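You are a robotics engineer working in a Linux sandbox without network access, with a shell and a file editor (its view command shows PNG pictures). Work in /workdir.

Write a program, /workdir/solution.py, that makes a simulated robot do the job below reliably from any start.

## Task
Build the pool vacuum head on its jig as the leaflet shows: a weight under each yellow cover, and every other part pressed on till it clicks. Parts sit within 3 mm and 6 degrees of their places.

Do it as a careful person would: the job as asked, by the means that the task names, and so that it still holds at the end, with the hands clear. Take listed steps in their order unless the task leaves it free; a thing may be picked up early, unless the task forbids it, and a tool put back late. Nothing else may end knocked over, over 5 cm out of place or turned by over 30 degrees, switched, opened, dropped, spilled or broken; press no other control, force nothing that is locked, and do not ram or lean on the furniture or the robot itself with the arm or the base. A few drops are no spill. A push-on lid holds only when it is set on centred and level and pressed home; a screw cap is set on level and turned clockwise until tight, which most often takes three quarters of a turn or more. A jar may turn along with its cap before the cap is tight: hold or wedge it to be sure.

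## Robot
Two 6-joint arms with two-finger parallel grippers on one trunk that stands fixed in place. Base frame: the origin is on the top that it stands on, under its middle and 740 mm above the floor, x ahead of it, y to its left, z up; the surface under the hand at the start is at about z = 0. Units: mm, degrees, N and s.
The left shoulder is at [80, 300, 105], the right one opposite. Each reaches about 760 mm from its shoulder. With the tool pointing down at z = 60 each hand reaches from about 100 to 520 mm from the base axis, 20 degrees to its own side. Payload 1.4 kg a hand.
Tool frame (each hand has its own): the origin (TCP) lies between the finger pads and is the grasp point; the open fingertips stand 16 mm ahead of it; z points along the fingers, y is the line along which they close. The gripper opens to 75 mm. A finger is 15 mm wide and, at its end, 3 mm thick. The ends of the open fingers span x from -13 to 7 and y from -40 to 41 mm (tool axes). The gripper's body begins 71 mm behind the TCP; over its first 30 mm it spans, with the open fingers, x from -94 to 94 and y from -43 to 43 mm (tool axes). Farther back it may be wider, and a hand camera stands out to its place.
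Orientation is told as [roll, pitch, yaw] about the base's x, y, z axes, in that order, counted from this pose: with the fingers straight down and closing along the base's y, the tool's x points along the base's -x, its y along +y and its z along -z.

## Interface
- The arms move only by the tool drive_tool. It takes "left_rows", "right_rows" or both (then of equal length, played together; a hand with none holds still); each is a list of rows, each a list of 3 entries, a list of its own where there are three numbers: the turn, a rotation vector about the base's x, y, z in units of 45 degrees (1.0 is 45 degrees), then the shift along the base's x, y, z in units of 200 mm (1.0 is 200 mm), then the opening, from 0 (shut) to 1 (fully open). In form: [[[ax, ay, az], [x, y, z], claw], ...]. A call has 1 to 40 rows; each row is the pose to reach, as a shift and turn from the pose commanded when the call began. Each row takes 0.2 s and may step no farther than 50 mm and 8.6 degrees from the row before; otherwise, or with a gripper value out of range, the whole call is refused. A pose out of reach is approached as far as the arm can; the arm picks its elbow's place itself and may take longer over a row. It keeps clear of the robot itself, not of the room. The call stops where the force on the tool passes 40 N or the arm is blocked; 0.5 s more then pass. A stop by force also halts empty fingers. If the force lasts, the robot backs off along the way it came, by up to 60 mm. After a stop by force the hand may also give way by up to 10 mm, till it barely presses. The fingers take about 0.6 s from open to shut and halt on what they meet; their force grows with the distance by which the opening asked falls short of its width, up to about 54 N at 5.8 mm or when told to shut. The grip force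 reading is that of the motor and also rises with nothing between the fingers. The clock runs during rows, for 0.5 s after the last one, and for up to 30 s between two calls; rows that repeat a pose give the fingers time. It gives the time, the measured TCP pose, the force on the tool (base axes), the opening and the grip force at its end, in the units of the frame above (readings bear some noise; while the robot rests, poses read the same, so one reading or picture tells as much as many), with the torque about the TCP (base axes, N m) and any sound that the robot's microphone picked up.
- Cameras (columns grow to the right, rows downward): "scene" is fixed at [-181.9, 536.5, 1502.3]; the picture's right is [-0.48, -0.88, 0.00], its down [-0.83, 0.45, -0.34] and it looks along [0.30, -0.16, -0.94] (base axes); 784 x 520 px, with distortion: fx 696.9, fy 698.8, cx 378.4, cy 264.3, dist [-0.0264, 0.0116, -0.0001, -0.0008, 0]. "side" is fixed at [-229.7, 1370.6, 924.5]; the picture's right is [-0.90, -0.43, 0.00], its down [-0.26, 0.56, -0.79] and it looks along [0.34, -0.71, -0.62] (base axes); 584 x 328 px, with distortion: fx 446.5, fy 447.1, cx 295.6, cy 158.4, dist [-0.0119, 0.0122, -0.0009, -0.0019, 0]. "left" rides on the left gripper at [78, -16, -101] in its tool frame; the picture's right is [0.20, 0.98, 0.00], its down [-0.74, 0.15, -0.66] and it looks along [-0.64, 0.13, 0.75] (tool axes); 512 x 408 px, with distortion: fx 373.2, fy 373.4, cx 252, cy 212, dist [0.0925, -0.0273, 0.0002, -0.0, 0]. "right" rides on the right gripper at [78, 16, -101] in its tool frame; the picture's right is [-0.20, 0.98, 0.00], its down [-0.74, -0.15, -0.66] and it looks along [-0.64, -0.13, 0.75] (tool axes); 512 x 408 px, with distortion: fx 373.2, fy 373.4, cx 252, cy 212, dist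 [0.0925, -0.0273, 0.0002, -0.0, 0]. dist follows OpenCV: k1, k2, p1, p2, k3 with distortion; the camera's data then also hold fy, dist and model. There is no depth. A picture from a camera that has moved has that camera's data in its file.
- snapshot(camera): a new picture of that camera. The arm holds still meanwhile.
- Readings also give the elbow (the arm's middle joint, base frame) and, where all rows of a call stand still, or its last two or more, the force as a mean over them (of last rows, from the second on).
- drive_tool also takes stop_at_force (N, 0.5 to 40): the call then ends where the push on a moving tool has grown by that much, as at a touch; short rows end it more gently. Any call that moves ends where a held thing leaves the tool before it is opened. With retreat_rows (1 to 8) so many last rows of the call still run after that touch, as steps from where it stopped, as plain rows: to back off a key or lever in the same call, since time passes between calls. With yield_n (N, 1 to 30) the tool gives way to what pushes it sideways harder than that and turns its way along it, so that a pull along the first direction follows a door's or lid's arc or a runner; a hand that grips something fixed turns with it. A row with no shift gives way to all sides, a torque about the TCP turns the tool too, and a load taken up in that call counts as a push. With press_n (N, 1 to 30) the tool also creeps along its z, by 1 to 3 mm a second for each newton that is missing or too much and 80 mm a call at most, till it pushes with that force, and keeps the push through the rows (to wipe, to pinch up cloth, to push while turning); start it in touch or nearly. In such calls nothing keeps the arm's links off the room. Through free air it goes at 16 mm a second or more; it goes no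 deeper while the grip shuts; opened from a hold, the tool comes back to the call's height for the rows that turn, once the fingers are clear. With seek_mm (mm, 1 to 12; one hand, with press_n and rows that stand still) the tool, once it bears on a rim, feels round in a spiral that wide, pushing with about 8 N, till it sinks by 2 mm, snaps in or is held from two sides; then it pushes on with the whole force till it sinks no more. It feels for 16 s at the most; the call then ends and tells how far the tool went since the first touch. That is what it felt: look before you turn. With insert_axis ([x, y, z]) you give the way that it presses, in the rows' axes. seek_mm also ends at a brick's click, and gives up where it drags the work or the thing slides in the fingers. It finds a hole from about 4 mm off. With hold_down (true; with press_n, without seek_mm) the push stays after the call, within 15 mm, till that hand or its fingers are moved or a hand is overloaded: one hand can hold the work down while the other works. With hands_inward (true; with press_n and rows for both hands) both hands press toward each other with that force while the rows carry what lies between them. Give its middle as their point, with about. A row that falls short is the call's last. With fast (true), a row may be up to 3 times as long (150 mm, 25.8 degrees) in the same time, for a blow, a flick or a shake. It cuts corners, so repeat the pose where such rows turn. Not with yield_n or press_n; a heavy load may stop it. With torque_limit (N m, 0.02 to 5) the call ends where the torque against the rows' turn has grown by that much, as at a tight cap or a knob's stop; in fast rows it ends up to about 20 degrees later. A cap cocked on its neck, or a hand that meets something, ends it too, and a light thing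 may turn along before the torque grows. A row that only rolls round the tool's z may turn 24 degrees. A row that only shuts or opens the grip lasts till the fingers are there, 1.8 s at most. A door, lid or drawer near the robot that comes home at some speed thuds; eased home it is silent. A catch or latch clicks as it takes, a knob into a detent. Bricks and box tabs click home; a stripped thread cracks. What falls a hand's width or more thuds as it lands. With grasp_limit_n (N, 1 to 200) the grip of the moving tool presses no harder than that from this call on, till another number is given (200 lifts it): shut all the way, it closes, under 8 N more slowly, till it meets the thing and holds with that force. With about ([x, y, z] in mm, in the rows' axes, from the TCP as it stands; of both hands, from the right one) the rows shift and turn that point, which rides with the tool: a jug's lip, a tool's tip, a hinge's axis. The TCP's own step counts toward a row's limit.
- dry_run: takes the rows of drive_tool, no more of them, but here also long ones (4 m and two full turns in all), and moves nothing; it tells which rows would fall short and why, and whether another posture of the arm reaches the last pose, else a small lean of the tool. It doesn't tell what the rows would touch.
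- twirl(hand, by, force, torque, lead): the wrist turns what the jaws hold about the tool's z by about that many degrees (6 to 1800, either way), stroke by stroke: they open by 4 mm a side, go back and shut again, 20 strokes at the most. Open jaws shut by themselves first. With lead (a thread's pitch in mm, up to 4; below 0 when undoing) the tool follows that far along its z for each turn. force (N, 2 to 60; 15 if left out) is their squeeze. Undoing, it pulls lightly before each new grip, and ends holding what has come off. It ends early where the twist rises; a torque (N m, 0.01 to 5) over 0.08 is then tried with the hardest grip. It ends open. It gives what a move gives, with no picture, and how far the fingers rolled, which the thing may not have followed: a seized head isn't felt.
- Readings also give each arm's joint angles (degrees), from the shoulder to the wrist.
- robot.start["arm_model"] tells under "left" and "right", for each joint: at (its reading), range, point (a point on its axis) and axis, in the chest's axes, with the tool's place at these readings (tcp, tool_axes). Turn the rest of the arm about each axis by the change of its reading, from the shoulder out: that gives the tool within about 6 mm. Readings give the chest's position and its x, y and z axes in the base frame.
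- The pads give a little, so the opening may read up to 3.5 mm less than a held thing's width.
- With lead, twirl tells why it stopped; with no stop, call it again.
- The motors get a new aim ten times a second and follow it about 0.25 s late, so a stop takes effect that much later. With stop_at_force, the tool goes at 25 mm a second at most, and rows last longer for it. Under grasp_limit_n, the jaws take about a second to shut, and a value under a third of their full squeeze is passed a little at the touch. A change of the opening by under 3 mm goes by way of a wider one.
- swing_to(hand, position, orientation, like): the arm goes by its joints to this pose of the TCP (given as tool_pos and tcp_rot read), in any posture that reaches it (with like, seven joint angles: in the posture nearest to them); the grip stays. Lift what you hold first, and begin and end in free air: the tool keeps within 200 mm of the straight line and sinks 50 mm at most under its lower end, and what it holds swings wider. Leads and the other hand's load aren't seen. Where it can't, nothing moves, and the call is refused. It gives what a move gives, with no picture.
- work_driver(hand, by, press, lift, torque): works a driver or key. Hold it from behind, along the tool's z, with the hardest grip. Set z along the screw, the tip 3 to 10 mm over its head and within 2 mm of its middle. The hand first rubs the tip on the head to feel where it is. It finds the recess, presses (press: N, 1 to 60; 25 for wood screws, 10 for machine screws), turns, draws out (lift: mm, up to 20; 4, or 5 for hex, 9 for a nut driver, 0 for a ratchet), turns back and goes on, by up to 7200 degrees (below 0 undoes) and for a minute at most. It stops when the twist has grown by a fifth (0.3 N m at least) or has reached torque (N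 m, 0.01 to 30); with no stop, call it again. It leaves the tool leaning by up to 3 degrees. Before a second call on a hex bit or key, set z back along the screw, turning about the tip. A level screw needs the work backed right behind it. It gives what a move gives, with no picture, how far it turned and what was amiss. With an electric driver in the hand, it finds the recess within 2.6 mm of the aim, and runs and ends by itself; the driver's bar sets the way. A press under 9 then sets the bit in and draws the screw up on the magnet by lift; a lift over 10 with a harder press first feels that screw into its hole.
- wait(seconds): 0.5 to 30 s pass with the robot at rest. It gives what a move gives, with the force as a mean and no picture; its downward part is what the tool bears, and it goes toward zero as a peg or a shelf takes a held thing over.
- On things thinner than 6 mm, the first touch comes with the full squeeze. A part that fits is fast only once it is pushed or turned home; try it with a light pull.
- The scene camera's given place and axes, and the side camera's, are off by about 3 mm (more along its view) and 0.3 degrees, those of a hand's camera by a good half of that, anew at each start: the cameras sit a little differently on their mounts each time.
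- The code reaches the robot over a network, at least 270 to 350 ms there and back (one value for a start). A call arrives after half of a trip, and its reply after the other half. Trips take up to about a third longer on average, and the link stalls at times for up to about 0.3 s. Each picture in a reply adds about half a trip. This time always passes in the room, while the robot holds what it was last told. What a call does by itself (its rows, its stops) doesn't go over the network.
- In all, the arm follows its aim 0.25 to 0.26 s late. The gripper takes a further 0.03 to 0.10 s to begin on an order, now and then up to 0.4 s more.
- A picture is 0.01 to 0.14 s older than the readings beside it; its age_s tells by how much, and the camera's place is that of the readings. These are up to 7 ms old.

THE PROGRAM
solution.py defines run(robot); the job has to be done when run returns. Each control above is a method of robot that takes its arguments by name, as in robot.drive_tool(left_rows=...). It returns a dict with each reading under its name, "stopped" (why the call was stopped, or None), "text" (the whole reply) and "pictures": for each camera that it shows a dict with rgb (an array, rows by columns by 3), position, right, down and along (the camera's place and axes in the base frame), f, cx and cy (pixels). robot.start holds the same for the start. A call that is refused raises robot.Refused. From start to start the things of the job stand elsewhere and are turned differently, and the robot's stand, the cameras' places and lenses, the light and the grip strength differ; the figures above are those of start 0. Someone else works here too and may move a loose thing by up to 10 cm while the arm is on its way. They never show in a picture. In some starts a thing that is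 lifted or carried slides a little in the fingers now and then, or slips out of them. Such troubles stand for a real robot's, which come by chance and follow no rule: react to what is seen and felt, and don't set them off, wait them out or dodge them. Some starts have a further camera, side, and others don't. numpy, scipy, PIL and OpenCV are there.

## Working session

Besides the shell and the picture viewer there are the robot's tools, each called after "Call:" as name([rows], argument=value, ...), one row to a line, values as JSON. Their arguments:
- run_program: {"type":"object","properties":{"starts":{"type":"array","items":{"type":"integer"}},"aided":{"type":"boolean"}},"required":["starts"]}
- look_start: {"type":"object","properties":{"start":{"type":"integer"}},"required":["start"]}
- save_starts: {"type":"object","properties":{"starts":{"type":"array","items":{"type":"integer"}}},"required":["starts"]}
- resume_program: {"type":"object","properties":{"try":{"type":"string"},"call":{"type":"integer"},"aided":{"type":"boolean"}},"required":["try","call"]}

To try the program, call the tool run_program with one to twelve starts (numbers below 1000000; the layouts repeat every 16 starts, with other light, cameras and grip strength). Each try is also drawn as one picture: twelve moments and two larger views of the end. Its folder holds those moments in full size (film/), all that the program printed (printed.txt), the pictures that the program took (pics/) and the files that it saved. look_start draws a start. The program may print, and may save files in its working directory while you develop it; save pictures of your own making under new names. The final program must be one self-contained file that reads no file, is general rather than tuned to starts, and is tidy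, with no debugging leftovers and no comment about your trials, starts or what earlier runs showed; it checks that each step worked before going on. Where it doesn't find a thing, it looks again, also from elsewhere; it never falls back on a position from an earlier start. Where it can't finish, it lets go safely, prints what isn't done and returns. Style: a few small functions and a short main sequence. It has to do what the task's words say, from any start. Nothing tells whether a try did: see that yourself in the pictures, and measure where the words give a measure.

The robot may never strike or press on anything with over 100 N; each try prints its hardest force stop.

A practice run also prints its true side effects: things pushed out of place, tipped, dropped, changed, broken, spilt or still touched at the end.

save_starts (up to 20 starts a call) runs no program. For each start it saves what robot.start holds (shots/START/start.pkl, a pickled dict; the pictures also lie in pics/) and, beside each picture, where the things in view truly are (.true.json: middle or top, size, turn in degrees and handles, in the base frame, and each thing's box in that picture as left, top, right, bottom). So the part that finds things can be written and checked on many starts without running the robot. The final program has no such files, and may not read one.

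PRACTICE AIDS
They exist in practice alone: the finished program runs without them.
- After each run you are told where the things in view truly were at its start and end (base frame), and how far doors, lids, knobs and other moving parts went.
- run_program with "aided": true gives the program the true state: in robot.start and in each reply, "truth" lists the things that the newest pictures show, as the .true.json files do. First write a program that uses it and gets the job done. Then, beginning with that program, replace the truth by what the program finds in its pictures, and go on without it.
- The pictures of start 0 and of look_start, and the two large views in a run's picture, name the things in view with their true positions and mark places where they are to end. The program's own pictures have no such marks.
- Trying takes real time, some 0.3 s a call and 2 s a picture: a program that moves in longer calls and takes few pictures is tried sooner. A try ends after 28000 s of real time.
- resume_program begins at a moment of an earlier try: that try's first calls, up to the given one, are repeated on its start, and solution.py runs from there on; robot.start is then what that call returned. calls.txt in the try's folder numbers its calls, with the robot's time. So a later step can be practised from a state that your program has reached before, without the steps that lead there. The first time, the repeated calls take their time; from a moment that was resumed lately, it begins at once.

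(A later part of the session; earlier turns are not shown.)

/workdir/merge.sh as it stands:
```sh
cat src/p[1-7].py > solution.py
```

```bash
cd /workdir; sh merge.sh; cat src/p3.py src/p4.py
```

```text
# ---------------------------------------------------------------- cameras, and fitting a shape's edges to a picture

def white_balanced(rgb):
    logs = np.log(rgb[::4, ::4].reshape(-1, 3) + 10)
    casts = logs - logs.mean(1, keepdims=True)
    greys = casts[(np.ptp(casts, axis=1) < .25) & (logs.min(1) > np.log(90)) & (logs.max(1) < np.log(255))]
    return rgb / np.exp(np.median(np.r_[greys, np.zeros((500, 3), np.float32)], 0))


class Camera:
    """A picture with its lens and pose. Screens are known things in view; blind pixels show nothing of use."""

    def __init__(self, picture):
        self.rgb = white_balanced(picture['rgb'].astype(np.float32))
        self.smooth = cv2.GaussianBlur(self.rgb, (0, 0), .6)
        self.focal = np.array([picture['f'], picture.get('fy', picture['f'])])
        self.centre = np.array([picture['cx'], picture['cy']])
        self.dist = np.array(picture.get('dist', np.zeros(5)), float)
        self.pose = shift(*picture['position'])
        self.pose[:3, :3] = Rotation.from_matrix(np.c_[picture['right'], picture['down'], picture['along']]).as_matrix()
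        self.level = np.median(np.log(self.rgb + 10))
        self.screens, self.blind = [], np.zeros(self.rgb.shape[:2], np.uint8)

    @property
    def eye(self):
        return self.pose[:3, 3]

    def project(self, points):
        local = (points - self.eye) @ self.pose[:3, :3]
        x = np.clip(local[..., :2] / np.maximum(local[..., 2:], 1), -1.2, 1.2)
        r2, xy = (x ** 2).sum(-1, keepdims=True), x[..., :1] * x[..., 1:]
        k1, k2, p1, p2, k3 = self.dist
        x = x * (1 + r2 * (k1 + r2 * (k2 + r2 * k3))) + 2 * xy * [p1, p2] + (r2 + 2 * x ** 2) * [p2, p1]
        return x * self.focal + self.centre

    def colours(self, pixels, image=None):
        image = self.smooth if image is None else image
        return cv2.remap(image, pixels.astype(np.float32), None, cv2.INTER_LINEAR, borderMode=cv2.BORDER_REPLICATE)

    def shows(self, points):
        pixels = self.project(points).round().astype(int)
        inner = np.clip(pixels, 4, np.subtract(self.blind.shape[::-1], 5))
        return (pixels == inner).all(-1) & (self.blind[inner[..., 1], inner[..., 0]] == 0)

    def blind_to(self, points):
        cv2.fillConvexPoly(self.blind, cv2.convexHull(self.project(points).round().astype(np.int32)), 1)


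FROM_AFAR = 12, 8, 5, 3, 2  # pixels across which edges are sought, round by round, where a pose is known only roughly


@dataclass
class Edges:
    """Visible edge points of a shape, with the colour step to expect across each."""
    points: np.ndarray
    along: np.ndarray
    steps: np.ndarray
    grey: np.ndarray


def visible_edges(camera, shape, X, others, bold):
    points, vectors = apply(X, shape.edges[:, 0]), shape.edges[:, 1:] @ X[:3, :3].T
    rays = unit(points - camera.eye)
    slope, facing_a, facing_b = (vectors * rays[:, None]).sum(2).T
    sharp = (vectors[:, 1] * vectors[:, 2]).sum(1) < .85
    keep = np.flatnonzero((sharp | (facing_a * facing_b < 0)) & (abs(slope) < .95) & camera.shows(points))
    rays, distance = rays[keep], norm(points[keep] - camera.eye, axis=1)
    aside = unit(np.cross(rays, vectors[keep, 0])) * 1.2 / camera.focal[0]
    traced = trace([(shape, X), *others, *camera.screens], camera.eye, unit(np.r_[rays + aside, rays - aside]))
    depth, colour, paint, which = [a.reshape(2, len(keep), *a.shape[1:]) for a in traced]
    colour *= np.where(depth > distance + 2.5, .8, 1)[..., None]
    step = colour[0] - colour[1]
    grey = np.isin(paint, (WHITE, STEEL, METAL, TABLE)).all(0)
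    step = np.where((grey & (paint[0] != paint[1]))[:, None], np.copysign(30, step[:, :1]), step)
    step -= step.mean(1, keepdims=True) * ((paint[0] == YELLOW) != (paint[1] == YELLOW))[:, None]
    slack = np.where(sharp[keep], 3, 12) + distance * .012
    in_view = (depth.min(0) > distance - slack) & ((abs(depth - distance) < slack) & (which == 0)).any(0)
    good = in_view & (norm(step, axis=1) > 15)
    if bold:
        good &= (paint != BLUE).any(0)
    return Edges(shape.edges[keep[good], 0], shape.edges[keep[good], 1], unit(step[good]), grey[good])


def seek_edges(camera, edges, X, reach):
    """Looks across each edge point for its step; gives the normals, the offsets found and their weights."""
    points = apply(X, edges.points)
    pixels = camera.project(points)
    normals = unit(camera.project(points + .1 * unit(np.cross(points - camera.eye, edges.along @ X[:3, :3].T))) - pixels)
    offsets = np.arange(-reach - 2, reach + 3)
    across = pixels[:, None] + offsets[:, None] * normals[:, None]
    profile = sum(camera.colours(across + side * normals[:, None, ::-1] * [1, -1]) for side in (-1.5, 0, 1.5)) / 3
    profile = (profile * edges.steps[:, None]).sum(2)
    rise = profile[:, 2:] - profile[:, :-2]
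    rise = np.where(edges.grey[:, None], np.maximum(rise, -.7 * rise), rise)
    before, at, after, offsets = rise[:, :-2], rise[:, 1:-1], rise[:, 2:], offsets[2:-2]
    merit = np.where((at >= before) & (at > after) & (at > 3), np.sqrt(abs(at)) * np.exp(-.8 * (offsets / reach) ** 2), 0)
    best = np.arange(len(points)), merit.argmax(1)
    before, at, after, found = before[best], at[best], after[best], merit[best] > 0
    fine = np.where(found, .5 * (before - after) / np.minimum(before - 2 * at + after, -1e-6), 0)
    return normals, offsets[best[1]] + fine, np.clip(at / 25, 0, 1) * found


def fit(camera, shape, X, prior, others=(), reaches=(8, 5, 3, 2), anchor=None):
    """Refines the pose X, held to the anchor by the prior; also gives the share of edges that agree."""
    anchor = X if anchor is None else anchor
    for reach in reaches:
        edges = visible_edges(camera, shape, X, others, bold=reach > 4)
        if len(edges.points) < 12:
            return X, 0
        for _ in range(3):
            normals, offsets, weights = seek_edges(camera, edges, X, reach)
            found = camera.project(apply(X, edges.points)) + offsets[:, None] * normals
            for _ in range(3):
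                points = apply(X, edges.points)
                error = ((found - camera.project(points)) * normals).sum(1)
                local = (points - camera.eye) @ camera.pose[:3, :3]
                pull = np.c_[normals, -(normals * local[:, :2]).sum(1) / local[:, 2]] * camera.focal[0] / local[:, 2:]
                pull = pull @ camera.pose[:3, :3].T @ X[:3, :3]
                slopes = np.c_[pull, np.radians(np.cross(edges.points, pull))]
                weighted = slopes.T * .3 * weights / (1 + (4 * error / reach) ** 2)
                X = X @ nudge(np.linalg.solve(weighted @ slopes + prior, weighted @ error - prior @ twist(inv(anchor) @ X)))
    _, offsets, weights = seek_edges(camera, edges, X, 2)
    return X, np.mean(weights * (abs(offsets) < 1.2))


# ---------------------------------------------------------------- finding parts in a picture

GRAIN = 1.6  # mm to a pixel of the patches that are compared


def tints(rgb):
    """Log brightness, warmth, and how yellow and how otherwise coloured each pixel is."""
    red, green, blue = np.moveaxis(np.log(rgb + 10), -1, 0)
    warmth = red - blue
    yellow = np.clip((np.minimum(warmth, warmth - 2.2 * (red - green)) - .45) / .3, 0, 1)
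    return (red + green + blue) / 3, warmth, yellow, np.clip((abs(warmth + .04) - .22) / .14, 0, 1) * (1 - yellow)


def contours(rgb):
    """Four channels that tell the direction of edges, with and without their sign, whatever the light."""
    light, warmth, yellow, coloured = tints(rgb)
    light, warmth = [cv2.Sobel(a, -1, 1, 0) / 8 + 1j * cv2.Sobel(a, -1, 0, 1) / 8 for a in (light, warmth / 2)]
    signed = .7 * light / np.hypot(abs(light), .06) * (1 - cv2.dilate(yellow + coloured, np.ones((3, 3))))
    plain = (light ** 2 + warmth ** 2) / (abs(light) ** 2 + abs(warmth) ** 2 + .04 ** 2)
    return np.array([signed.real, signed.imag, plain.real, plain.imag], np.float32)


def sight_lines(azimuth, elevation, distance, reach):
    """A square of vectors from the eye, across the line of sight."""
    steps = np.arange(-int(reach / GRAIN), int(reach / GRAIN) + 1) * GRAIN
    axes = (turn(z=azimuth) @ turn(y=elevation))[:3, :3].T
    return axes[0] * distance - steps[:, None] * axes[1] - steps[:, None, None] * axes[2]


def tone(rgb, level):
    """How much brighter than the bench each grey pixel is; yellow counts as bright."""
    light, _, yellow, coloured = tints(rgb)
    return np.clip(light - level, -1, .5) * (1 - yellow - coloured) + yellow


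def picture_of(shape, X, eye, lines):
    """How a shape would look along these lines, with its contact shadow: the layers that likeness compares."""
    _, colour, _, which = trace([(shape, X)], eye, unit(lines.reshape(-1, 3)))
    inside = (which == 0).reshape(lines.shape[:2]).astype(np.float32)
    rgb = colour.reshape(lines.shape) * (1 - .45 * cv2.GaussianBlur(inside, (0, 0), 3) * (1 - inside))[..., None]
    rgb = cv2.GaussianBlur(rgb.astype(np.float32), (0, 0), .7)
    lines, tones, around = contours(rgb), tone(rgb, tints(PAINT[TABLE])[0]), cv2.dilate(inside, np.ones((5, 5)))
    return np.array([*lines, (lines ** 2).sum(0), around, tones, tones ** 2, cv2.dilate(around, np.ones((7, 7))),
                     inside / (inside.sum() + 1)], np.float16)


@lru_cache(maxsize=30)
def templates(kind, elevation, distance):
    lines = sight_lines(0, elevation, distance, kind.shape.radius * distance / (distance - kind.shape.radius / 2) + 7)
    eye = -lines[len(lines) // 2, len(lines) // 2]
    poses = [(index, turn(z=yaw) @ rest) for index, (rest, yaws) in enumerate(kind.rests) for yaw in yaws]
    return poses, np.array([picture_of(kind.shape, X, eye, lines) for _, X in poses])


def bearing(camera, point):
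    """Azimuth, elevation and distance of the line of sight to a point."""
    line = point - camera.eye
    return np.degrees(np.arctan2(line[1], line[0])), np.degrees(np.arcsin(-unit(line)[2])), norm(line)


def evidence_of(camera, kind, lines):
    """What the camera shows along these lines, as spectra of the layers that likeness compares."""
    distance = norm(lines, axis=2).min()
    blur = .4 * GRAIN * camera.focal[0] / distance
    image = cv2.GaussianBlur(camera.rgb, (0, 0), blur) if blur > .5 else camera.rgb
    rgb = camera.colours(camera.project(camera.eye + lines), image)
    clear = trace(camera.screens, camera.eye, unit(lines.reshape(-1, 3)))[0].reshape(rgb.shape[:2]) > distance + 30
    seen = cv2.erode((clear & camera.shows(camera.eye + lines)).astype(np.float32), np.ones((3, 3)))
    light, _, yellow, coloured = tints(rgb)
    bench = light[(seen > 0) & (yellow + coloured < .1)]
    level = np.median(np.r_[bench, np.full(max(1, light.size // 2 - len(bench)), camera.level)])
    found, tones = contours(cv2.GaussianBlur(rgb, (0, 0), .5)) * seen, tone(rgb, level) * seen
    wrong = cv2.erode(1 - yellow if kind is COVER else yellow + coloured, np.ones((4, 4))) * seen
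    layers = np.array([*found, seen, (found ** 2).sum(0), tones, seen, tones ** 2, wrong], np.float32)
    return fft.rfft2(layers, [fft.next_fast_len(len(lines), True)] * 2)


def likeness(evidence, picture, places):
    """How well a picture matches the evidence at each place of a square; 1 is perfect."""
    size, picture = [evidence.shape[1]] * 2, picture.astype(np.float32)
    products = evidence * fft.rfft2(picture, size).conj()
    sums = fft.irfft2(np.r_[[products[:4].sum(0)], products[4:]], size)[:, :places, :places]
    shared, expected, present, shared_tone, expected_tone, present_tone, miscoloured = sums
    least, least_tone = .7 * picture[[4, 7]].sum((1, 2))
    expected = np.maximum(expected, least)
    outline = shared / np.sqrt(expected * np.maximum(present, expected))
    return .6 * outline + .8 * shared_tone / (np.maximum(expected_tone, least_tone) + present_tone) - .8 * miscoloured


def search(camera, kind, point, reach, ground):
    """(likeness, pose) of the best place near a point for each way the kind can lie, best first."""
    azimuth, elevation, distance = bearing(camera, point)
    poses, pictures = templates(kind, 8 * round(elevation / 8), min(1.3 ** round(np.log(distance) / np.log(1.3)), 1000))
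    margin = pictures.shape[-1] // 2
    lines = sight_lines(azimuth, elevation, distance, reach + margin * GRAIN)
    evidence, found = evidence_of(camera, kind, lines), []
    for (rest, X), picture in zip(poses, pictures):
        scores = likeness(evidence, picture, len(lines) - 2 * margin)
        row, column = np.unravel_index(scores.argmax(), scores.shape)
        line, spot, X = lines[row + margin, column + margin], point, turn(z=azimuth) @ X
        corners = apply(X, kind.shape.points)
        foot = corners[corners[:, 2] < corners[:, 2].min() + 3].mean(0)
        for _ in range(2):
            spot = camera.eye + line * (ground.at(spot + foot) + kind.height(X) - camera.eye[2]) / min(line[2], -1)
        found.append((scores.max() - .05 * bool(rest), shift(*spot) @ X))
    return sorted(found, key=lambda item: -item[0])


def top_view(camera, plate, z, step=4):
    """Points of the bench on a level grid, their colours and which of them are seen."""
    x, y = np.meshgrid(np.arange(-30, plate[0, 3] + 375, step), np.arange(-230, plate[1, 3] + 570, step), indexing='ij')
    points = np.dstack([x, y, np.full(x.shape, z)])
    return points, camera.colours(camera.project(points)), camera.shows(points)


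def change(before, camera, points):
    """How much two pictures differ at each point of a grid, and where both show it."""
    old, new = (np.log(one.colours(one.project(points)) + 10) - one.level for one in (before, camera))
    seen = before.shows(points) & camera.shows(points)
    return abs(new - old).mean(-1) * seen, seen


def changed(before, camera, part):
    """Whether two pictures differ at a part's place; None where they do not both show it."""
    points = part.kind.shape.points
    differences, seen = change(before, camera, apply(part.pose, np.r_[points, points / 2])[None])
    return differences.sum() > .06 * seen.sum() if seen.mean() > .4 else None


def spots(camera, plate, before):
    """(point, kinds) of whatever stands out as yellow, bright or dark, or is new since an earlier picture."""
    points, rgb, seen = top_view(camera, plate, 15)
    light, _, yellow, coloured = tints(rgb)
    grey = ((1 - yellow - coloured) * seen).astype(np.float32)
    usual = np.median(np.r_[light[grey > .9], camera.level])
    excess, share = (cv2.GaussianBlur(layer, (0, 0), 14) for layer in ((light - usual).clip(-.3, .3) * grey, grey))
    level = usual + excess / (share + .05)
    contrast = (light - level) * grey
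    novelty, _ = change(before or camera, camera, points)
    for sign, size, least, kinds in ((yellow * seen, 3, .3, [COVER]), (contrast, 1.5, .07, [WHEEL, CUFF]),
                                     (-contrast, 2, .09, [WEIGHT]), (-contrast, 2.5, .2, [HANDLE]), (novelty, 3, .1, KINDS)):
        sign = cv2.GaussianBlur(np.maximum(sign, 0).astype(np.float32), (0, 0), size)
        peaks = (sign >= cv2.dilate(sign, np.ones((11, 11)))) & (sign > least)
        yield from ((point, kinds) for point in points[peaks])


def detect(camera, plate, ground, kinds, before):
    """Everything in the picture that could be a part of these kinds; the likelier if an earlier picture lacks it."""
    for point, likely in spots(camera, plate, before):
        for kind in likely:
            if kind in kinds:
                score, X = search(camera, kind, point, .8 * kind.shape.radius + 6, ground)[0]
                part = Part(kind, X, score, found=X, picture=before and camera)
                if before and score > .35 and changed(before, camera, part):
                    part.likeness += .2
                yield part


def overlap(camera, a, b):
    """Whether either part covers the other's middle in the picture."""
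    return any(cv2.pointPolygonTest(cv2.convexHull(camera.project(apply(one.pose, one.kind.shape.points)).astype(np.float32)),
                                    camera.project(other.pose[:3, 3]).tolist(), False) >= 0 for one, other in ((a, b), (b, a)))


def find_plate(camera, guess, reach):
    """Places the plate by its blue outline, within a reach of a guess, and then by its edges."""
    steps = np.arange(-reach - 210, reach + 210, 3) + 1.5
    grid = np.stack(np.meshgrid(steps, steps, [0], indexing='ij'), -1)[:, :, 0]
    inner = grid[reach // 3:-reach // 3, reach // 3:-reach // 3]
    holes = norm(inner[:, :, None, :2] - np.array([*WINDOWS, RING]), axis=3).min(2) <= 12
    outline = (abs(inner) < [90, 180, 1]).all(2) & ~holes
    best = []
    for yaw in range(-15, 16, 2):
        points = apply(guess @ turn(z=yaw), grid)
        blue = ((tints(camera.colours(camera.project(points)))[1] < -.4) - .5) * camera.shows(points)
        scores = cv2.matchTemplate(blue.astype(np.float32), outline.astype(np.float32) - .5, cv2.TM_CCORR)
        offset = np.multiply(np.unravel_index(scores.argmax(), scores.shape), 3) - reach
        best.append((scores.max(), guess @ turn(z=yaw) @ shift(*offset)))
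    return max(best, key=lambda item: item[0])[1]


def find_flat(camera, shape, guess):
    """Places something that lies on the table near a guess."""
    fits = [fit(camera, shape, guess @ shift(x, y), belief(20, 20, .1, .1, .1, 4), reaches=(10, 6, 4, 3, 2))
            for x, y in product((0, -18, 18), repeat=2)]
    return max(fits, key=lambda found: found[1] - apart(found[0], guess) / 500)[0]
```

```bash
cd /workdir; cat src/p1.py src/p2.py
```

```text
"""Builds the pool vacuum head on its jig with the left arm, in the leaflet's order.

The scene camera finds the base plate and the loose parts. The hand camera calibrates the arm
on the plate, guides every grasp and lines each held part up with its seat. Lengths are in mm,
angles in degrees, and poses are 4 x 4 matrices.
"""
import os

os.environ.setdefault('OMP_NUM_THREADS', '1')
os.environ.setdefault('OPENBLAS_NUM_THREADS', '1')

import re
from collections import Counter
from contextlib import suppress
from dataclasses import dataclass
from functools import lru_cache
from itertools import product, repeat

import cv2
import numpy as np
from numpy.linalg import inv, norm
from scipy import fft
from scipy.optimize import least_squares
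from scipy.spatial import ConvexHull
from scipy.spatial.transform import Rotation


# ---------------------------------------------------------------- poses

def shift(x=0., y=0., z=0.):
    T = np.tile(np.eye(4), np.broadcast(x, y, z).shape + (1, 1))
    T[..., 0, 3], T[..., 1, 3], T[..., 2, 3] = x, y, z
    return T


def turn(x=0., y=0., z=0.):
    """The pose turned by a rotation vector."""
    vectors = np.stack(np.broadcast_arrays(x, y, z), -1)
    T = np.tile(np.eye(4), vectors.shape[:-1] + (1, 1))
    matrices = Rotation.from_rotvec(vectors.reshape(-1, 3), degrees=True).as_matrix()
    T[..., :3, :3] = matrices.reshape(vectors.shape + (3,))
    return T


def nudge(v):
    return shift(*v[:3]) @ turn(*v[3:])


def twist(T):
    """Shift and rotation vector of a pose; the inverse of nudge."""
    return np.concatenate([T[..., :3, 3], Rotation.from_matrix(T[..., :3, :3]).as_rotvec(degrees=True)], -1)


def apply(T, points):
    return np.asarray(points, float) @ np.swapaxes(T[..., :3, :3], -1, -2) + (T[:3, 3] if T.ndim == 2 else T[..., None, :3, 3])


def unit(v):
    return v / np.maximum(norm(v, axis=-1, keepdims=True), 1e-9)


def apart(A, B):
    return norm(A[..., :3, 3] - B[..., :3, 3], axis=-1)


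def angle(A, B):
    return np.degrees(np.arccos(np.clip(((A[..., :3, :3] * B[..., :3, :3]).sum((-1, -2)) - 1) / 2, -1, 1)))


def belief(*spreads):
    """Information matrix of a pose whose twist is known to within these spreads."""
    return np.diag(1 / np.square(spreads, dtype=float))


ORIGIN = np.eye(4)
DOWN = turn(y=180)


# ---------------------------------------------------------------- shapes

BLUE, WOOD, YELLOW, STEEL, WHITE, DARK, TABLE, METAL, BLACK = range(9)
PAINT = np.array([[65, 135, 215], [175, 135, 85], [215, 180, 35], [112, 115, 120], [225, 222, 215],
                  [84, 87, 93], [148, 150, 148], [180, 180, 185], [55, 55, 55]], float)


def box(*sides):
    """Corners of a box; each side is a length about zero or a (from, to) pair."""
    return np.array(list(product(*[(-s / 2, s / 2) if np.isscalar(s) else s for s in sides])), float)


def lathe(*profile, axis=2, facets=28):
    """Points of a solid of revolution with this (radius, height) profile."""
    around = np.arange(facets) * 2 * np.pi / facets
    return np.roll([[r * np.cos(a), r * np.sin(a), h] for r, h in profile for a in around], axis + 1, 1)


class Hull:
    """A convex solid. Its edges are sampled as (point, direction, normal, normal)."""

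    def __init__(self, points):
        hull = ConvexHull(points)
        self.planes = np.unique(hull.equations.round(5), axis=0)
        self.points = points[hull.vertices]
        self.middle = (points.max(0) + points.min(0)) / 2
        self.radius = norm(points - self.middle, axis=1).max()
        edges = []
        for face, (corners, neighbours) in enumerate(zip(hull.simplices, hull.neighbors)):
            for k, other in enumerate(neighbours):
                n1, n2 = hull.equations[face, :3], hull.equations[other, :3]
                if other > face and n1 @ n2 < .9999:
                    a, b = points[np.delete(corners, k)]
                    count = max(1, int(norm(b - a) / 2))
                    edges += [[a + (b - a) * (i + .5) / count, unit(b - a), n1, n2] for i in range(count)]
        self.edges = np.array(edges)

    def span(self, origin, rays):
        """Where rays enter and leave the solid, and through which faces."""
        slope = rays @ self.planes[:, :3].T
        t = -(self.planes[:, :3] @ origin + self.planes[:, 3]) / np.where(abs(slope) < 1e-9, 1e-9, slope)
        enter, leave = np.where(slope <= -1e-9, t, -1e9), np.where(slope > -1e-9, t, 1e9)
        return enter.max(1), leave.min(1), enter.argmax(1), leave.argmin(1)


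class Shape:
    """Painted convex solids, each given as (paint, points, points of a hole, ...)."""

    def __init__(self, *solids):
        self.solids = [(paint, Hull(body), [Hull(h) for h in holes]) for paint, body, *holes in solids]
        self.edges = np.concatenate([h.edges for _, body, holes in self.solids for h in [body] + holes])
        self.points = np.concatenate([body.points for _, body, _ in self.solids])
        self.radius = norm(self.points, axis=1).max()

    def cast(self, origin, rays, up):
        """Depth, paint and shading of what each ray hits."""
        depth, paints, shades = np.full(len(rays), 1e9), np.full(len(rays), TABLE), np.ones(len(rays))
        for paint, body, holes in self.solids:
            to = body.middle - origin
            near = np.flatnonzero((rays @ to) ** 2 > to @ to - body.radius ** 2)
            if not len(near):
                continue
            t, end, face, _ = body.span(origin, rays[near])
            shade = .72 + .28 * body.planes[face, :3] @ up
            for hole in holes:
                enter, leave, _, face = hole.span(origin, rays[near])
                through = (enter <= t) & (t < leave)
                t, shade = np.where(through, leave, t), np.where(through, .5 - .2 * hole.planes[face, :3] @ up, shade)
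            hit = (0 < t) & (t < end) & (t < depth[near])
            depth[near[hit]], paints[near[hit]], shades[near[hit]] = t[hit], paint, shade[hit]
        return depth, paints, shades


def trace(scene, origin, rays):
    """Depth, colour, paint and index of what rays hit among (shape, pose) pairs."""
    depth, colour = np.full(len(rays), 1e9), np.tile(PAINT[TABLE], (len(rays), 1))
    paints, which = np.full(len(rays), TABLE), np.full(len(rays), -1)
    for index, (shape, X) in enumerate(scene):
        t, paint, shade = shape.cast(apply(inv(X), origin), rays @ X[:3, :3], X[2, :3])
        hit = t < depth
        depth[hit], paints[hit], which[hit] = t[hit], paint[hit], index
        colour[hit] = PAINT[paint[hit]] * shade[hit, None]
    return depth, colour, paints, which


# ---------------------------------------------------------------- the kit, measured from the middle of the plate's top

PLATE_TOP = 25
POCKETS = [(0, y) for y in (-136, -74, 74, 136)]
WINDOWS = [(x, y) for x in (58, -58) for y in (-145, -50, 50, 145)]
RING, YOKE = (-14, 0), (56, 0)


def clips(x, y, inner, height, slot, floor, foot):
    """A pair of forks that take an axle."""
    solids = []
    for side in (-1, 1):
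        solids.append(box(2 * slot, (inner, inner + 6), (0, floor)) * [1, side, 1])
        prong = (slot, 0), (slot, height - 1.8), (slot + 1.4, height), (foot - 2.7, height), (foot, 0)
        solids += [np.array([[a * end, b * side, z] for a, z in prong for b in (inner, inner + 6)]) for end in (-1, 1)]
    return [(BLUE, solid + [x, y, 0]) for solid in solids]


def plate_shape():
    slab = np.concatenate([lathe((12, -4), (12, 0)) + corner for corner in box(156, 336, (0,))])
    holes = [box(37, 16.4, (-4.01, .01)) + [x, y, 0] for x, y in WINDOWS] + [lathe((15.8, -4.01), (15.8, .01)) + [*RING, 0]]
    ring = lathe((23.5, 0), (23.5, 17.3)), lathe((19.5, 15.9), (20.4, 17.31)), lathe((19.5, -.01), (19.5, 15.91))
    rims = [(BLUE, box(62.2, 34.2, (0, 3.4)) + [x, y, 0], box(58.2, 30.2, (-.01, 3.41)) + [x, y, 0]) for x, y in POCKETS]
    forks = [solid for x, y in WINDOWS for solid in clips(x, y, 8, 16.2, 4.1, 5.6, 12.8)]
    yoke = clips(*YOKE, 12, 22.2, 4.6, 8.6, 14.7)
    return Shape((BLUE, slab, *holes), (BLUE, *[p + [*RING, 0] for p in ring]), *rims, *forks, *yoke)


PLATE = plate_shape()
JIG = Shape((WOOD, box(204, 396, (-25, -12))),
            *[(WOOD, box(x, y, (-12, 2)) * [a, b, 1])
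              for x, y in (((90.5, 101), (90, 120)), ((45, 75), (180.5, 192))) for a in (-1, 1) for b in (-1, 1)])
RACK = Shape((WOOD, box(222, 132, (0, 9))))
NEST = Shape((WOOD, box(54, 66, (0, 8))), (WOOD, box(32, 36, (8, 18))))
LEAFLET = Shape((WHITE, apply(turn(y=-59), box((0, 297), 420, (0, 2)))))
BESIDE_JIG = (RACK, (70, 326)), (NEST, (164, 196)), (LEAFLET, (220, -30))
WALL = Shape((TABLE, box((415, 500), (-900, 900), (-25, 900))))


@dataclass(eq=False)
class Grip:
    """The tool's pose in a part's frame. A grip that does not suit the seat serves to move the part."""
    pose: np.ndarray
    width: float
    cost: float
    suits_seat: bool = True


@dataclass(eq=False)
class Kind:
    """A kind of part. Its frame is at its middle, turned as it sits on the plate."""
    name: str
    shape: Shape
    seats: list         # (x, y, z) on the plate
    twins: np.ndarray   # turns that leave the part as it was
    rests: list         # (turn, yaws) in which it can lie; the first is the one in which it goes on
    grips: list
    entry: float        # height over its seat from which it can touch the plate
    steady: int = 1     # in how many of its rests it may be put down
    rolled: tuple = ()  # further rests to put it down in, which look much like those
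    least: float = .45  # likeness under which a find is not believed
    clicks: bool = True

    def twin(self, X, like):
        """The same pose of the part as X, told so that it is turned most like another."""
        return X @ self.twins[angle(X @ self.twins, like).argmin()]

    def height(self, X):
        return -(self.shape.points @ X[2, :3]).min()


def pinch(x, z, tilt, heading=0):
    """The tool coming down on a point, tilted about the line along which it closes, with its tips 5 mm past it."""
    return turn(z=heading) @ shift(x, 0, z) @ turn(y=tilt) @ DOWN @ shift(z=-11)


def block_grips(length, width, height):
    """The fingertips stay 6 mm above the block's underside. Tilted far back, the camera would not see the seat."""
    levels = {t: 6 - height / 2 + 5 * np.cos(np.radians(t)) + 5.5 * abs(np.sin(np.radians(t))) for t in range(-55, 41, 5)}
    return ([Grip(pinch(x, z, t), width, abs(t) / 8 + abs(x) / 2, t >= -25) for t, z in levels.items() for x in (0, -12, 12)]
            + [Grip(pinch(0, z, t, 90), length, abs(t) / 8 + length ** 3 / 15000, t >= -25) for t, z in levels.items()])


def cover_grips():
    """A cover that is not upright is taken from any side, or by the wall that lies on top."""
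    any_side = [Grip(pinch(0, 0, t), 42, 10, False) for t in range(-180, 180, 15) if abs(t) >= 60]
    by_wall = [Grip(turn(x=90) @ pinch(0, 15, t), 18, 10, False) for t in range(-60, 61, 15)]
    return block_grips(70, 42, 18) + any_side + by_wall


def wheel_grips():
    """A wheel goes on held by its sides, with the fingertips clear of the clips. Far out, it can be had by its rim and axle."""
    tread = [Grip(pinch(0, 0, t, 90) @ shift(z=-back), 38, abs(t) / 12 + back, False)
             for t in range(-120, 121, 4) for back in (0, 4) if abs(t) >= 10 * back]
    sides = [Grip(turn(y=fine) @ pinch(0, 15.5 - deeper, 0), 14, -deeper, not deeper)
             for fine in (0, 1.3, 2.7) for deeper in (0, 3.5)]
    rim_and_axle = [Grip(pinch(-10.4, 0, -t, 90 + side * yaw) @ shift(y=side * (yaw / 6.5 - 7)), 30, 16, False)
                    for t in range(38, 58, 3) for side in (-1, 1) for yaw in (30, 36, 42, 48)]
    return sides + tread + rim_and_axle


def handle_grips():
    """The handle goes on held between its buttons, and tilted so that the hand camera sees its pin."""
    between_buttons = [Grip(pinch(0, 38, t, h), 28, abs(t - 15) / 5 + abs(h - 90) / 5)
                       for t in (10, 15, 20) for h in (65, 78, 90, 102, 115)]
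    on_top = [Grip(pinch(0, 54, t, h), 28, abs(t) / 20, False) for t in range(-60, 61, 10) for h in range(0, 180, 15)]
    below = [Grip(pinch(0, z, side * t, h), 28, 5, False) for z in (15, -15) for h in range(0, 180, 15)
             for side in (-1, 1) for t in range(45, 136, 15)]
    return between_buttons + on_top + below


def both_sides(*profile, facets=28):
    return lathe(*[(r, side * h) for r, h in profile for side in (-1, 1)], axis=1, facets=facets)


HALF, WHOLE = range(0, 180, 15), range(0, 360, 30)
ENDS = turn(z=[0, 180])
BORE = lathe((15.8, -34), (15.8, 33.51))
WEIGHT = Kind(
    'weight', Shape((STEEL, box(56, 28, 14))),
    seats=[(x, y, 7) for x, y in POCKETS], twins=np.r_[ENDS, ENDS @ turn(x=180)],
    rests=[(ORIGIN, HALF), (turn(x=90), HALF)],
    grips=block_grips(56, 28, 14), entry=4, clicks=False)
COVER = Kind(
    'cover', Shape((YELLOW, np.r_[box(70, 42, (-9, 8)), box(64, 36, (9,))], box(64, 36, (-9.01, 6)))),
    seats=[(x, y, 9) for x, y in POCKETS], twins=ENDS,
    rests=[(ORIGIN, HALF), (turn(x=180), HALF), (turn(x=90), range(0, 360, 15)), (turn(y=90), range(0, 360, 15))], steady=3,
    grips=cover_grips(), entry=5)
WHEEL = Kind(
    'wheel', Shape((WHITE, both_sides((19.2, 5), (17.2, 7))), (DARK, both_sides((12, 7.1))),
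                   (METAL, both_sides((3.5, 14.7), facets=16))),
    seats=[(x, y, 9) for x, y in WINDOWS], twins=(ENDS[:, None] @ turn(y=np.arange(0, 360, 4))).reshape(-1, 4, 4),
    rests=[(ORIGIN, HALF), (turn(x=60), WHOLE)], steady=2,
    grips=wheel_grips(), entry=24)
CUFF = Kind(
    'hose cuff', Shape((WHITE, lathe((19.2, -12.5), (19.2, 33.5)), BORE), (WHITE, lathe((24.2, -17.5), (24.2, -12.5)), BORE),
                       (WHITE, lathe((18.5, -33.5), (18.5, -17.5)), BORE)),
    seats=[(*RING, 36.4)], twins=turn(z=np.arange(0, 360, 10)),
    rests=[(ORIGIN, [0]), (turn(y=96), range(0, 360, 20)), (turn(x=180), [0])], steady=2,
    grips=[Grip(pinch(0, 14, t), 38, abs(t) / 10, abs(t) < 70) for t in range(-180, 180, 10)], entry=16)
HANDLE = Kind(
    'handle', Shape((DARK, lathe((13.7, -34.2), (14.7, -32.6), (14.7, 62.3), (13, 66.3))),
                    (BLACK, lathe((10.6, 60), (10.6, 66.5))), (DARK, box(19.7, 22.9, (-67.6, -32.5))),
                    (METAL, both_sides((4, 19.8), facets=16) - [0, 0, 55.3]),
                    (WHITE, both_sides((4, 17.2), facets=16) + [0, 0, 39.3])),
    seats=[(*YOKE, 67.8)], twins=ENDS,
    rests=[(ORIGIN, range(0, 180, 30)), (turn(y=90), range(0, 360, 10)), (turn(y=65), range(0, 360, 10))], steady=2,
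    rolled=((turn(y=90) @ turn(z=-30), WHOLE), (turn(y=90) @ turn(z=30), WHOLE)),
    grips=handle_grips(), entry=22, least=.3)
KINDS = WEIGHT, COVER, WHEEL, CUFF, HANDLE


@dataclass(eq=False)
class Part:
    kind: Kind
    pose: np.ndarray
    likeness: float = 1
    found: np.ndarray = None  # where a picture first showed it
    measured: bool = False    # by the hand camera
    picture: object = None    # the scene camera's last picture of it


# ---------------------------------------------------------------- a height map of the bench

class Relief:
    CORNER, STEP, SIZE = np.array([-500, -600]), 2, (700, 900)

    def __init__(self, things, ground=None):
        self.heights = np.zeros(self.SIZE, np.float32) if ground is None else ground.heights.copy()
        self.widened = {}
        for shape, X in things:
            for _, body, _ in shape.solids:
                corners = np.stack(self.cells(apply(X, body.points)), -1)
                (x0, y0), (x1, y1) = corners.min(0), corners.max(0) + 1
                cells = np.stack(np.meshgrid(range(x0, x1), range(y0, y1), [0], indexing='ij'), -1).reshape(-1, 3)
                sky = apply(X, body.middle) + [0, 0, 1e5]
                rays = unit(cells * self.STEP + [*self.CORNER, 0] - sky)
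                enter, leave, _, _ = body.span(apply(inv(X), sky), rays @ X[:3, :3])
                tops = np.where(enter < leave, sky[2] + enter * rays[:, 2], 0).reshape(x1 - x0, y1 - y0)
                self.heights[x0:x1, y0:y1] = np.maximum(self.heights[x0:x1, y0:y1], tops)

    def cells(self, points):
        cells = np.clip(np.rint((points[..., :2] - self.CORNER) / self.STEP).astype(int), 0, np.subtract(self.SIZE, 1))
        return cells[..., 0], cells[..., 1]

    def at(self, points, radius=0):
        """The greatest height within a radius of each point."""
        if radius not in self.widened:
            cells, cross = int(radius / self.STEP), cv2.getStructuringElement(cv2.MORPH_CROSS, (3, 3))
            square = cv2.dilate(self.heights, np.ones((3, 3)), iterations=round(.4 * cells))
            self.widened[radius] = cv2.dilate(square, cross, iterations=round(.6 * cells))
        return self.widened[radius][self.cells(points)]
```

```bash
cd /workdir; cat src/p5.py; cat dev/h.py; cat lg.py fv.py
```

```text
# ---------------------------------------------------------------- the arm

BASE = shift(60, 300, 105)
LIMITS = np.array([[-148, -88, 27, -88, 2, -118], [173, 118, 175, 88, 178, 118]])
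FLANGE = shift(-44, 0, -166.3) @ DOWN
MOUNT = nudge([77.7, -16.2, -100.8, -34.3, -27.97, 74.69])
MASSES = (1.47, [0, 0, 132]), (.98, [125, 0, 51]), (.47, [5, 0, -44]), (.4, [5, 0, -5]), (.7, [-7, 0, -75])
GIVE = .05, .06, .6, .6  # degrees that joints two to five bend under 1 N m


class Setback(Exception):
    """A step that did not work, and may be tried again."""


def links(q):
    """Frames of the upper arm, forearm, wrist, knuckle, hand and tool at these joint angles."""
    q = np.moveaxis(q, -1, 0)
    upper = BASE @ turn(z=-q[0]) @ shift(x=20) @ turn(y=q[1])
    fore = upper @ shift(z=264) @ turn(y=q[2] - 90)
    wrist = fore @ shift(245, 0, 60) @ turn(y=q[3] - 90)
    knuckle = wrist @ shift(z=-74) @ turn(x=q[4] - 90)
    hand = knuckle @ turn(z=q[5])
    return upper, fore, wrist, knuckle, hand, hand @ FLANGE


def forward(q):
    return links(q)[-1]


def inverse(T):
    """Joint angles for a tool pose. Out of reach, the arm comes out stretched toward it."""
    hand = inv(BASE) @ T @ inv(FLANGE)
    x, y, z = np.moveaxis(hand[..., :3, 3], -1, 0)
    azimuth = np.arctan2(y, x)
    R = turn(z=-np.degrees(azimuth)) @ hand
    pitch = np.arctan2(R[..., 0, 2], R[..., 2, 2])
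    out, up = np.hypot(x, y) - 20 + 74 * np.sin(pitch), z + 74 * np.cos(pitch)
    upper, fore = 264, np.hypot(245, 60)
    bend = np.arccos(np.clip((out ** 2 + up ** 2 - upper ** 2 - fore ** 2) / (2 * upper * fore), -1, .9984))
    shoulder = np.arctan2(out, up) - np.arctan2(fore * np.sin(bend), upper + fore * np.cos(bend))
    elbow = bend + np.arctan2(60, 245)
    return np.degrees(np.stack([-azimuth, shoulder, elbow, pitch - shoulder - elbow + np.pi,
                                np.arccos(np.clip(R[..., 1, 2], -1, 1)), np.arctan2(R[..., 1, 0], R[..., 1, 1])], -1))


def camera_room(frames):
    """How much nearer to the upper arm the drive would let the hand camera come."""
    camera = (inv(frames[0]) @ frames[-1] @ [90, -16, -112, 1])[..., :3]
    camera[..., 2] -= np.clip(camera[..., 2], -60, 264)
    return norm((camera - [0, 10, 0]) * [1, .8, 1], axis=-1) - 58


def leeway(q):
    """How many degrees a posture is from what the arm cannot do."""
    return np.minimum(np.minimum(q - LIMITS[0], LIMITS[1] - q).min(-1), camera_room(links(q)) / 1.5)


def within_limits(q, elbow=LIMITS[0, 2] + 2):
    """The nearest posture that is allowed. The elbow stays bent: a straight arm sways and misreads forces."""
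    q = q + np.multiply.outer(np.maximum(elbow - q[..., 2], 0), [0, -.49, 1, -.51, 0, 0])
    return np.clip(q, LIMITS[0] + 2, LIMITS[1] - 2)


def sag(q):
    """How far the joints bend under the arm's weight, unseen by the motors."""
    frames, bends = links(q), np.zeros(q.shape)
    for joint, give in enumerate(GIVE):
        frame = frames[joint]
        moment = sum(mass * ((link @ [*at, 1])[..., :3] - frame[..., :3, 3])
                     for link, (mass, at) in zip(frames[joint:], MASSES[joint:]))
        bends[..., joint + 1] = give * 9.81e-3 * np.cross(moment, frame[..., :3, 0 if joint == 3 else 1])[..., 2]
    return bends


def between(postures, step):
    """Postures along straight joint moves, no more than a step apart."""
    return np.concatenate([np.linspace(a, b, int(abs(b - a).max() / step) + 2)[1:] for a, b in zip(postures, postures[1:])])


class Calibration:
    """Errors of the arm's stand (6), of its joints (5) and of the hand camera's mount (6)."""
    USUAL = np.array([0, 0, 0, 0, .7, 0, 0, 0, -2.4, 0, 0, 0, 0, 0, 0, 0, 0])
    SPREAD = np.array([10, 10, 2, .5, .5, 2, .5, .5, 1.5, 2, 2, 1.3, 1.3, 1.3, .15, .15, .15])

    def __init__(self, errors=USUAL):
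        self.stand = BASE @ nudge(errors[:6]) @ inv(BASE)
        self.offsets = np.r_[0, errors[6:11]]
        self.mount = nudge(errors[11:]) @ MOUNT

    def tool(self, q):
        return self.stand @ forward(q + self.offsets + sag(q))

    def joints(self, T):
        q = inverse(inv(self.stand) @ T)
        return q - self.offsets - sag(q)

    @classmethod
    def solve(cls, sights):
        """From pairs of joint readings and the camera's true pose."""
        joints, cameras = map(np.array, zip(*sights))

        def misfit(errors):
            trial = cls(errors)
            misses = twist(inv(trial.tool(joints)) @ cameras @ inv(trial.mount)) / [.5, .5, .5, .18, .18, .18]
            return np.r_[misses.ravel(), (errors - cls.USUAL) / cls.SPREAD]
        return cls(least_squares(misfit, cls.USUAL, loss='soft_l1').x)


FINGER = np.array([box(x, y, (z,)) for x, y, z in (((-1.8, 5.5), (0, 3.3), 16), ((-16.7, 7.2), (0, 4.2), 0),
                                                  ((-37.8, 8.1), (1.3, 10.4), -24), ((-62.7, 6.5), (3, 23.3), -50))])
FINGER_DOTS = np.concatenate([np.linspace(a, b, 3, endpoint=False) for a, b in zip(FINGER, FINGER[1:])])
FINGER_DOTS = np.concatenate([FINGER_DOTS, (FINGER_DOTS[:, :2] + FINGER_DOTS[:, 2:]) / 2], 1).reshape(-1, 3)
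HAND_DOTS = np.r_[list(product(range(-95, 1, 19), range(-45, 46, 18), (-53, -100))),
                  lathe((30, -130), (30, -165), (30, -195), facets=8) - [44, 0, 0],
                  apply(MOUNT, box(26, 26, (-25, 1))), [[20, -8, -90], [40, -12, -90]]]
LINK_DOTS = (np.linspace([0, 0, 140], [0, 0, 264], 3), np.linspace([40, 0, 60], [245, 0, 60], 5),
             np.array([[0, 0, -40], [0, 0, -74]]))
ROBOT = Shape((BLACK, lathe((60, 0), (60, 60), (40, 150))), (BLACK, lathe((35, 0), (35, 700))),
              (BLACK, box((-20, 480), (-400, -245), (0, 450))), (BLACK, box(78, 202, (0, 8)) + [60, -300, 0]),
              (BLACK, box(78, 202, (0, 8)) + [60, 300, 0]), (BLACK, lathe((48, 0), (52, 140)) + [60, 300, 0]))


@lru_cache(maxsize=None)
def fingers(gap):
    return Shape(*[(BLACK, (np.r_[a, b] + [0, gap / 2, 0]) * [1, side, 1])
                   for side in (1, -1) for a, b in zip(FINGER, FINGER[1:])])


class Arm:
    """The left arm. Its reading and command are poses as the motors know them; tool is the true pose."""

    def __init__(self, robot):
        self.robot, self.calibration = robot, Calibration()
        self.note(robot.start)
        self.command, self.lead, self.purpose = self.reading, np.zeros(3), []
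        self.opening, self.held, self.held_width = 75, None, 0
        self.clicked, self.catches = False, 0

    def note(self, reply):
        roll, pitch, yaw = reply['left_tcp_rot']
        self.reading = shift(*reply['left_tool_pos']) @ turn(z=yaw) @ turn(y=pitch) @ turn(x=roll) @ DOWN
        self.gap = reply['left_finger_gap']

    @property
    def joints(self):
        return inverse(self.reading)

    @property
    def tool(self):
        return self.calibration.tool(self.joints)

    def reaches(self, T):
        return apart(self.calibration.tool(within_limits(self.calibration.joints(T))), T) < 1.5

    def steps_to(self, poses):
        return np.c_[twist(poses @ inv(self.command))[:, 3:], (poses - self.command)[:, :3, 3]]

    def rows(self, poses, openings=None):
        return [[(step[:3] / 45).tolist(), (step[3:] / 200).tolist(), float(np.clip(opening / 75, 0, 1))]
                for step, opening in zip(self.steps_to(np.array(poses)), openings or repeat(self.opening))]

    def allowed(self, postures):
        """Whether the drive, which keeps the arm clear of the robot, would let it reach the last of these postures."""
        way = between([self.joints, *postures], 15)
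        with suppress(self.robot.Refused):
            return f' {len(way)} (row' not in self.robot.dry_run(left_rows=self.rows(forward(way)))['text']
        return True

    def play(self, poses, openings=None):
        """One call of the drive. A stop, a row that falls short or a lost part is a setback."""
        try:
            reply = self.robot.drive_tool(left_rows=self.rows(poses, openings))
        except self.robot.Refused as why:
            raise Setback(why) from why
        self.note(reply)
        for sound in re.findall('snap|pop', str(reply.get('heard'))):
            self.clicked = sound == 'snap'
            self.catches += 1 if self.clicked else -1
        short = any('out of reach' in key for key in reply)
        self.command = self.reading if reply['stopped'] or short else poses[-1]
        trouble = reply['stopped'] or (short and apart(self.reading, poses[-1]) > 20 and 'the arm falls short')
        if self.held and self.gap < self.held_width - 6:
            self.held, trouble = None, f'the {self.held.kind.name} slipped out'
        if trouble:
            raise Setback(trouble)

    def follow(self, postures):
        """Joint moves from posture to posture."""
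        self.lead = np.zeros(3)
        path = forward(between([inverse(self.command), *postures], .25))
        while len(path):
            steps = self.steps_to(path)
            moves = np.diff(steps, axis=0, prepend=0)
            rows = np.cumsum(np.maximum(norm(moves[:, :3], axis=1) / 7.5, norm(moves[:, 3:], axis=1) / 42).clip(.025))
            count = np.argmax(np.r_[(rows > 38) | (norm(steps[:, :3], axis=1) > 160), True])
            length = rows[count - 1]
            marks = length - np.r_[np.linspace(length, 0, int(length) + 2)[1:-1], .2].clip(0, length)
            self.play(path[[*np.searchsorted(rows, marks), count - 1]])
            path = path[count:]

    def move(self, T, stride=12):
        """Straight to a true pose; gives what the readings show to be missing."""
        aim = forward(within_limits(self.calibration.joints(T)))
        step = self.steps_to(forward(within_limits(inverse(shift(*self.lead) @ aim[None]))))[0]
        count = int(max(norm(step[:3]) / 5, norm(step[3:]) / stride)) + 1
        self.play([shift(*step[3:] * k / count) @ self.command @ turn(*self.command[:3, :3].T @ step[:3] * k / count)
                   for k in range(1, count + 1)])
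        return (aim - self.reading)[:3, 3]

    def settle(self, T, tolerance=.7):
        """Moves to a pose, and lets the command lead by as much as the soft joints trail, unless the hand is blocked."""
        miss = np.full(3, np.inf)
        for _ in range(5):
            before, miss = miss, self.move(T)
            if norm(miss * [1, 1, .6]) < tolerance or norm(miss) > max(4, .8 * norm(before)):
                break
            self.lead = np.clip(self.lead + .7 * miss, -5, 5)
        return miss

    def set_jaws(self, *openings):
        self.opening = min(openings[-1], 75)
        self.play([self.command] * len(openings), openings)

    def look(self):
        """The hand camera's picture, once the hand has come to rest."""
        for _ in range(3):
            camera = Camera(self.robot.snapshot(camera='left')['pictures']['left'])
            before, self.reading = self.reading, camera.pose @ inv(MOUNT)
            if apart(before, self.reading) < 1.5 and angle(before, self.reading) < .5:
                break
        camera.pose = self.tool @ self.calibration.mount
        camera.screens = [(fingers(round(self.gap)), self.tool)]
        camera.blind[360:] = 1
        return camera

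    def look_from(self, name):
        """A fixed camera's picture, blind to the robot."""
        camera = Camera(self.robot.snapshot(camera=name)['pictures'][name])
        for _, body, _ in ROBOT.solids:
            camera.blind_to(np.concatenate(body.points + box(8, 8, (0,))[:, None]))
        frames = links(self.joints)
        for frame, dots in zip(frames, (np.r_[LINK_DOTS[0], [[0, 0, 0]]], *LINK_DOTS[1:])):
            camera.blind_to(apply(frame, np.concatenate(dots + box(84, 84, 84)[:, None])))
        camera.blind_to(apply(frames[-1], np.r_[HAND_DOTS, fingers(75).points]))
        return camera

    def clearance(self, q, opening, relief, margin):
        """How far the arm and its load pass over a relief that is widened by a margin."""
        frames, tool = links(q), self.calibration.tool(q)
        finger = FINGER_DOTS + np.multiply.outer(opening, [[0, .5, 0]])
        groups = [(apply(tool, np.concatenate([finger, finger * [1, -1, 1]], -2)), 2, .5), (apply(tool, HAND_DOTS), 12, 3),
                  *[(apply(frame, dots), 40, 38) for frame, dots in zip(frames, LINK_DOTS)]]
        if self.held and margin > 0:
            groups.append((apply(tool @ self.held.pose, self.held.kind.shape.points), 2, 0))
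        heights = [(dots[..., 2] - relief.at(dots, radius + margin)).min(-1) - below for dots, radius, below in groups]
        return np.min([*heights, camera_room(frames) + margin], 0)
exec(open('/workdir/dev/lib.py').read())
from PIL import Image
def pic(run,n,name='left'):
    d=json.load(open(f'/workdir/runs/{run}/pics/{n:03d}_{name}.json'));d['rgb']=np.array(Image.open(f'/workdir/runs/{run}/pics/{n:03d}_{name}.png').convert('RGB'));return d
import os
def callpic(run,c):
    calls=[int(l.split()[0]) for l in open(f'runs/{run}/calls.txt') if 'snapshot' in l]
    pics=sorted((int(f.split('_')[0]),f.split('_')[1][:-4]) for f in os.listdir(f'runs/{run}/pics') if f.endswith('.png'))
    return pic(run,*pics[calls.index(c)-len(calls)])
def cam_at(run,n,pose,tool,gap):
    c=Camera(callpic(run,n));c.pose=pose;c.screens=[(fingers(round(gap)),tool)];c.blind[360:]=1;return c
def hviews(run):
    X,cams=pickle.load(open(f'runs/{run}/handle.pkl','rb'));return X,[cam_at(run,n,p,t,g) for p,t,g,n in cams]
def shape_of(n):
    v=globals().get(n);return v.shape if isinstance(v,Kind) else v
def logged(run,n):
    pose,tool,gap,keep=pickle.load(open(f'runs/{run}/f{n:04d}.pkl','rb'))
    return cam_at(run,n,pose,tool,gap),tool,[(shape_of(a),X0,X,[(shape_of(s),Y) for s,Y in o if s]) for a,X0,X,o in keep]
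import glob
def dump_at(run,n):
    f=[x for x in sorted(glob.glob(f'runs/{run}/b*.pkl')) if int(x[-8:-4])>=n]
    return pickle.load(open(f[0],'rb'))
def restore(run,n):
    d=dump_at(run,n);b=Bench.__new__(Bench);b.plate=d['plate'];b.leaflet=(LEAFLET,d['leaflet'])
    b.fixtures=[(PLATE,b.plate),(JIG,b.plate),(RACK,d['boards'][0]),(NEST,d['boards'][1])]
    b.ground=Relief(b.fixtures);b.room=Relief([b.leaflet,(WALL,b.plate),(ROBOT,ORIGIN)],b.ground)
    P=lambda L:[Part(KINDS[k],X,l,X,m) for k,X,l,m in L]
    b.loose,b.seated,b.ghosts,b.shunned,b.first_picture=P(d['loose']),P(d['seated']),[],d['shunned'],None
    a=Arm.__new__(Arm);a.calibration=Calibration();vars(a.calibration).update(d['cal']);a.reading=a.command=d['reading'];a.gap=d['gap'];a.opening=75
    a.held=d['held'] and P(d['held'])[0];a.lead=np.zeros(3);a.follow=lambda w:print('follow',*[q.round() for q in w])
    return a,b
def limiting(a,g,o,rel,m=.5):
    tool=a.calibration.tool(g);finger = FINGER_DOTS + np.multiply.outer(o, [[0, .5, 0]])
    for name,dots,r,below in [('f',apply(tool,np.concatenate([finger, finger * [1, -1, 1]], -2)),2,.5),('h',apply(tool,HAND_DOTS),12,3)]+[('l',apply(fr,d),40,38) for fr,d in zip(links(g),LINK_DOTS)]:
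        h=dots[:,2]-rel.at(dots,r+m)-below;print('   ',name,h.min().round(1),dots[h.argmin()].round(),end='')
    print()
import sys,re,glob
# compact log: only unusual lines, repeats dropped
for a in sys.argv[1:]:
    f=glob.glob('runs/'+a.replace(':','_start')+'/out.txt')[0];print('==',f);seen={};last='';n=0
    for l in open(f):
        l=l.rstrip()
        if l.startswith('  #'): last=l
        m=re.match(r'(\d+)s cpu \d+ call (\d+)',l)
        if m: n=m.group(2);continue
        if l.startswith(' plan'): plan=l
        if re.match(r'  #|cal |real|   inspected| picked| put down| plan| pressed .* True|  look',l) or l.startswith('   found') and l.count(';')>10: continue
        if 'Trying' in l: l=f'{l[17:90]} <{n}> | {last[2:42]} | '+re.sub(r' like \S+| skew \[ ?-?0\. +-?0\. +-?0\.\]|array|\.(?=[ \],])','',plan[6:] if 'plan' in dir() else '')[:120]
        l=l.replace("left hand out of reach, approached as far as the arm can","short").replace("(the readings are from after the stop); the commanded pose is now the measured one","")
        key=re.sub(r'[-\d. ]+','',l)[:45];seen[key]=seen.get(key,0)+1
        if seen[key]<=4: print(l[:250])
    print({k[:30]:v for k,v in seen.items() if v>4})
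import sys,glob
from mont import mont
import cv2
ims=[];run=None
for a in sys.argv[2:]:
    if not a.isdigit(): run=glob.glob('runs/'+a.replace(':','_start'))[0];continue
    im=cv2.imread(glob.glob(f'{run}/f{int(a):04d}_*')[0])[:340,50:470].copy();cv2.putText(im,a,(5,18),0,.6,(0,0,255),2);ims.append(im)
mont(ims,'v/a.png',int(sys.argv[1]),1)
```

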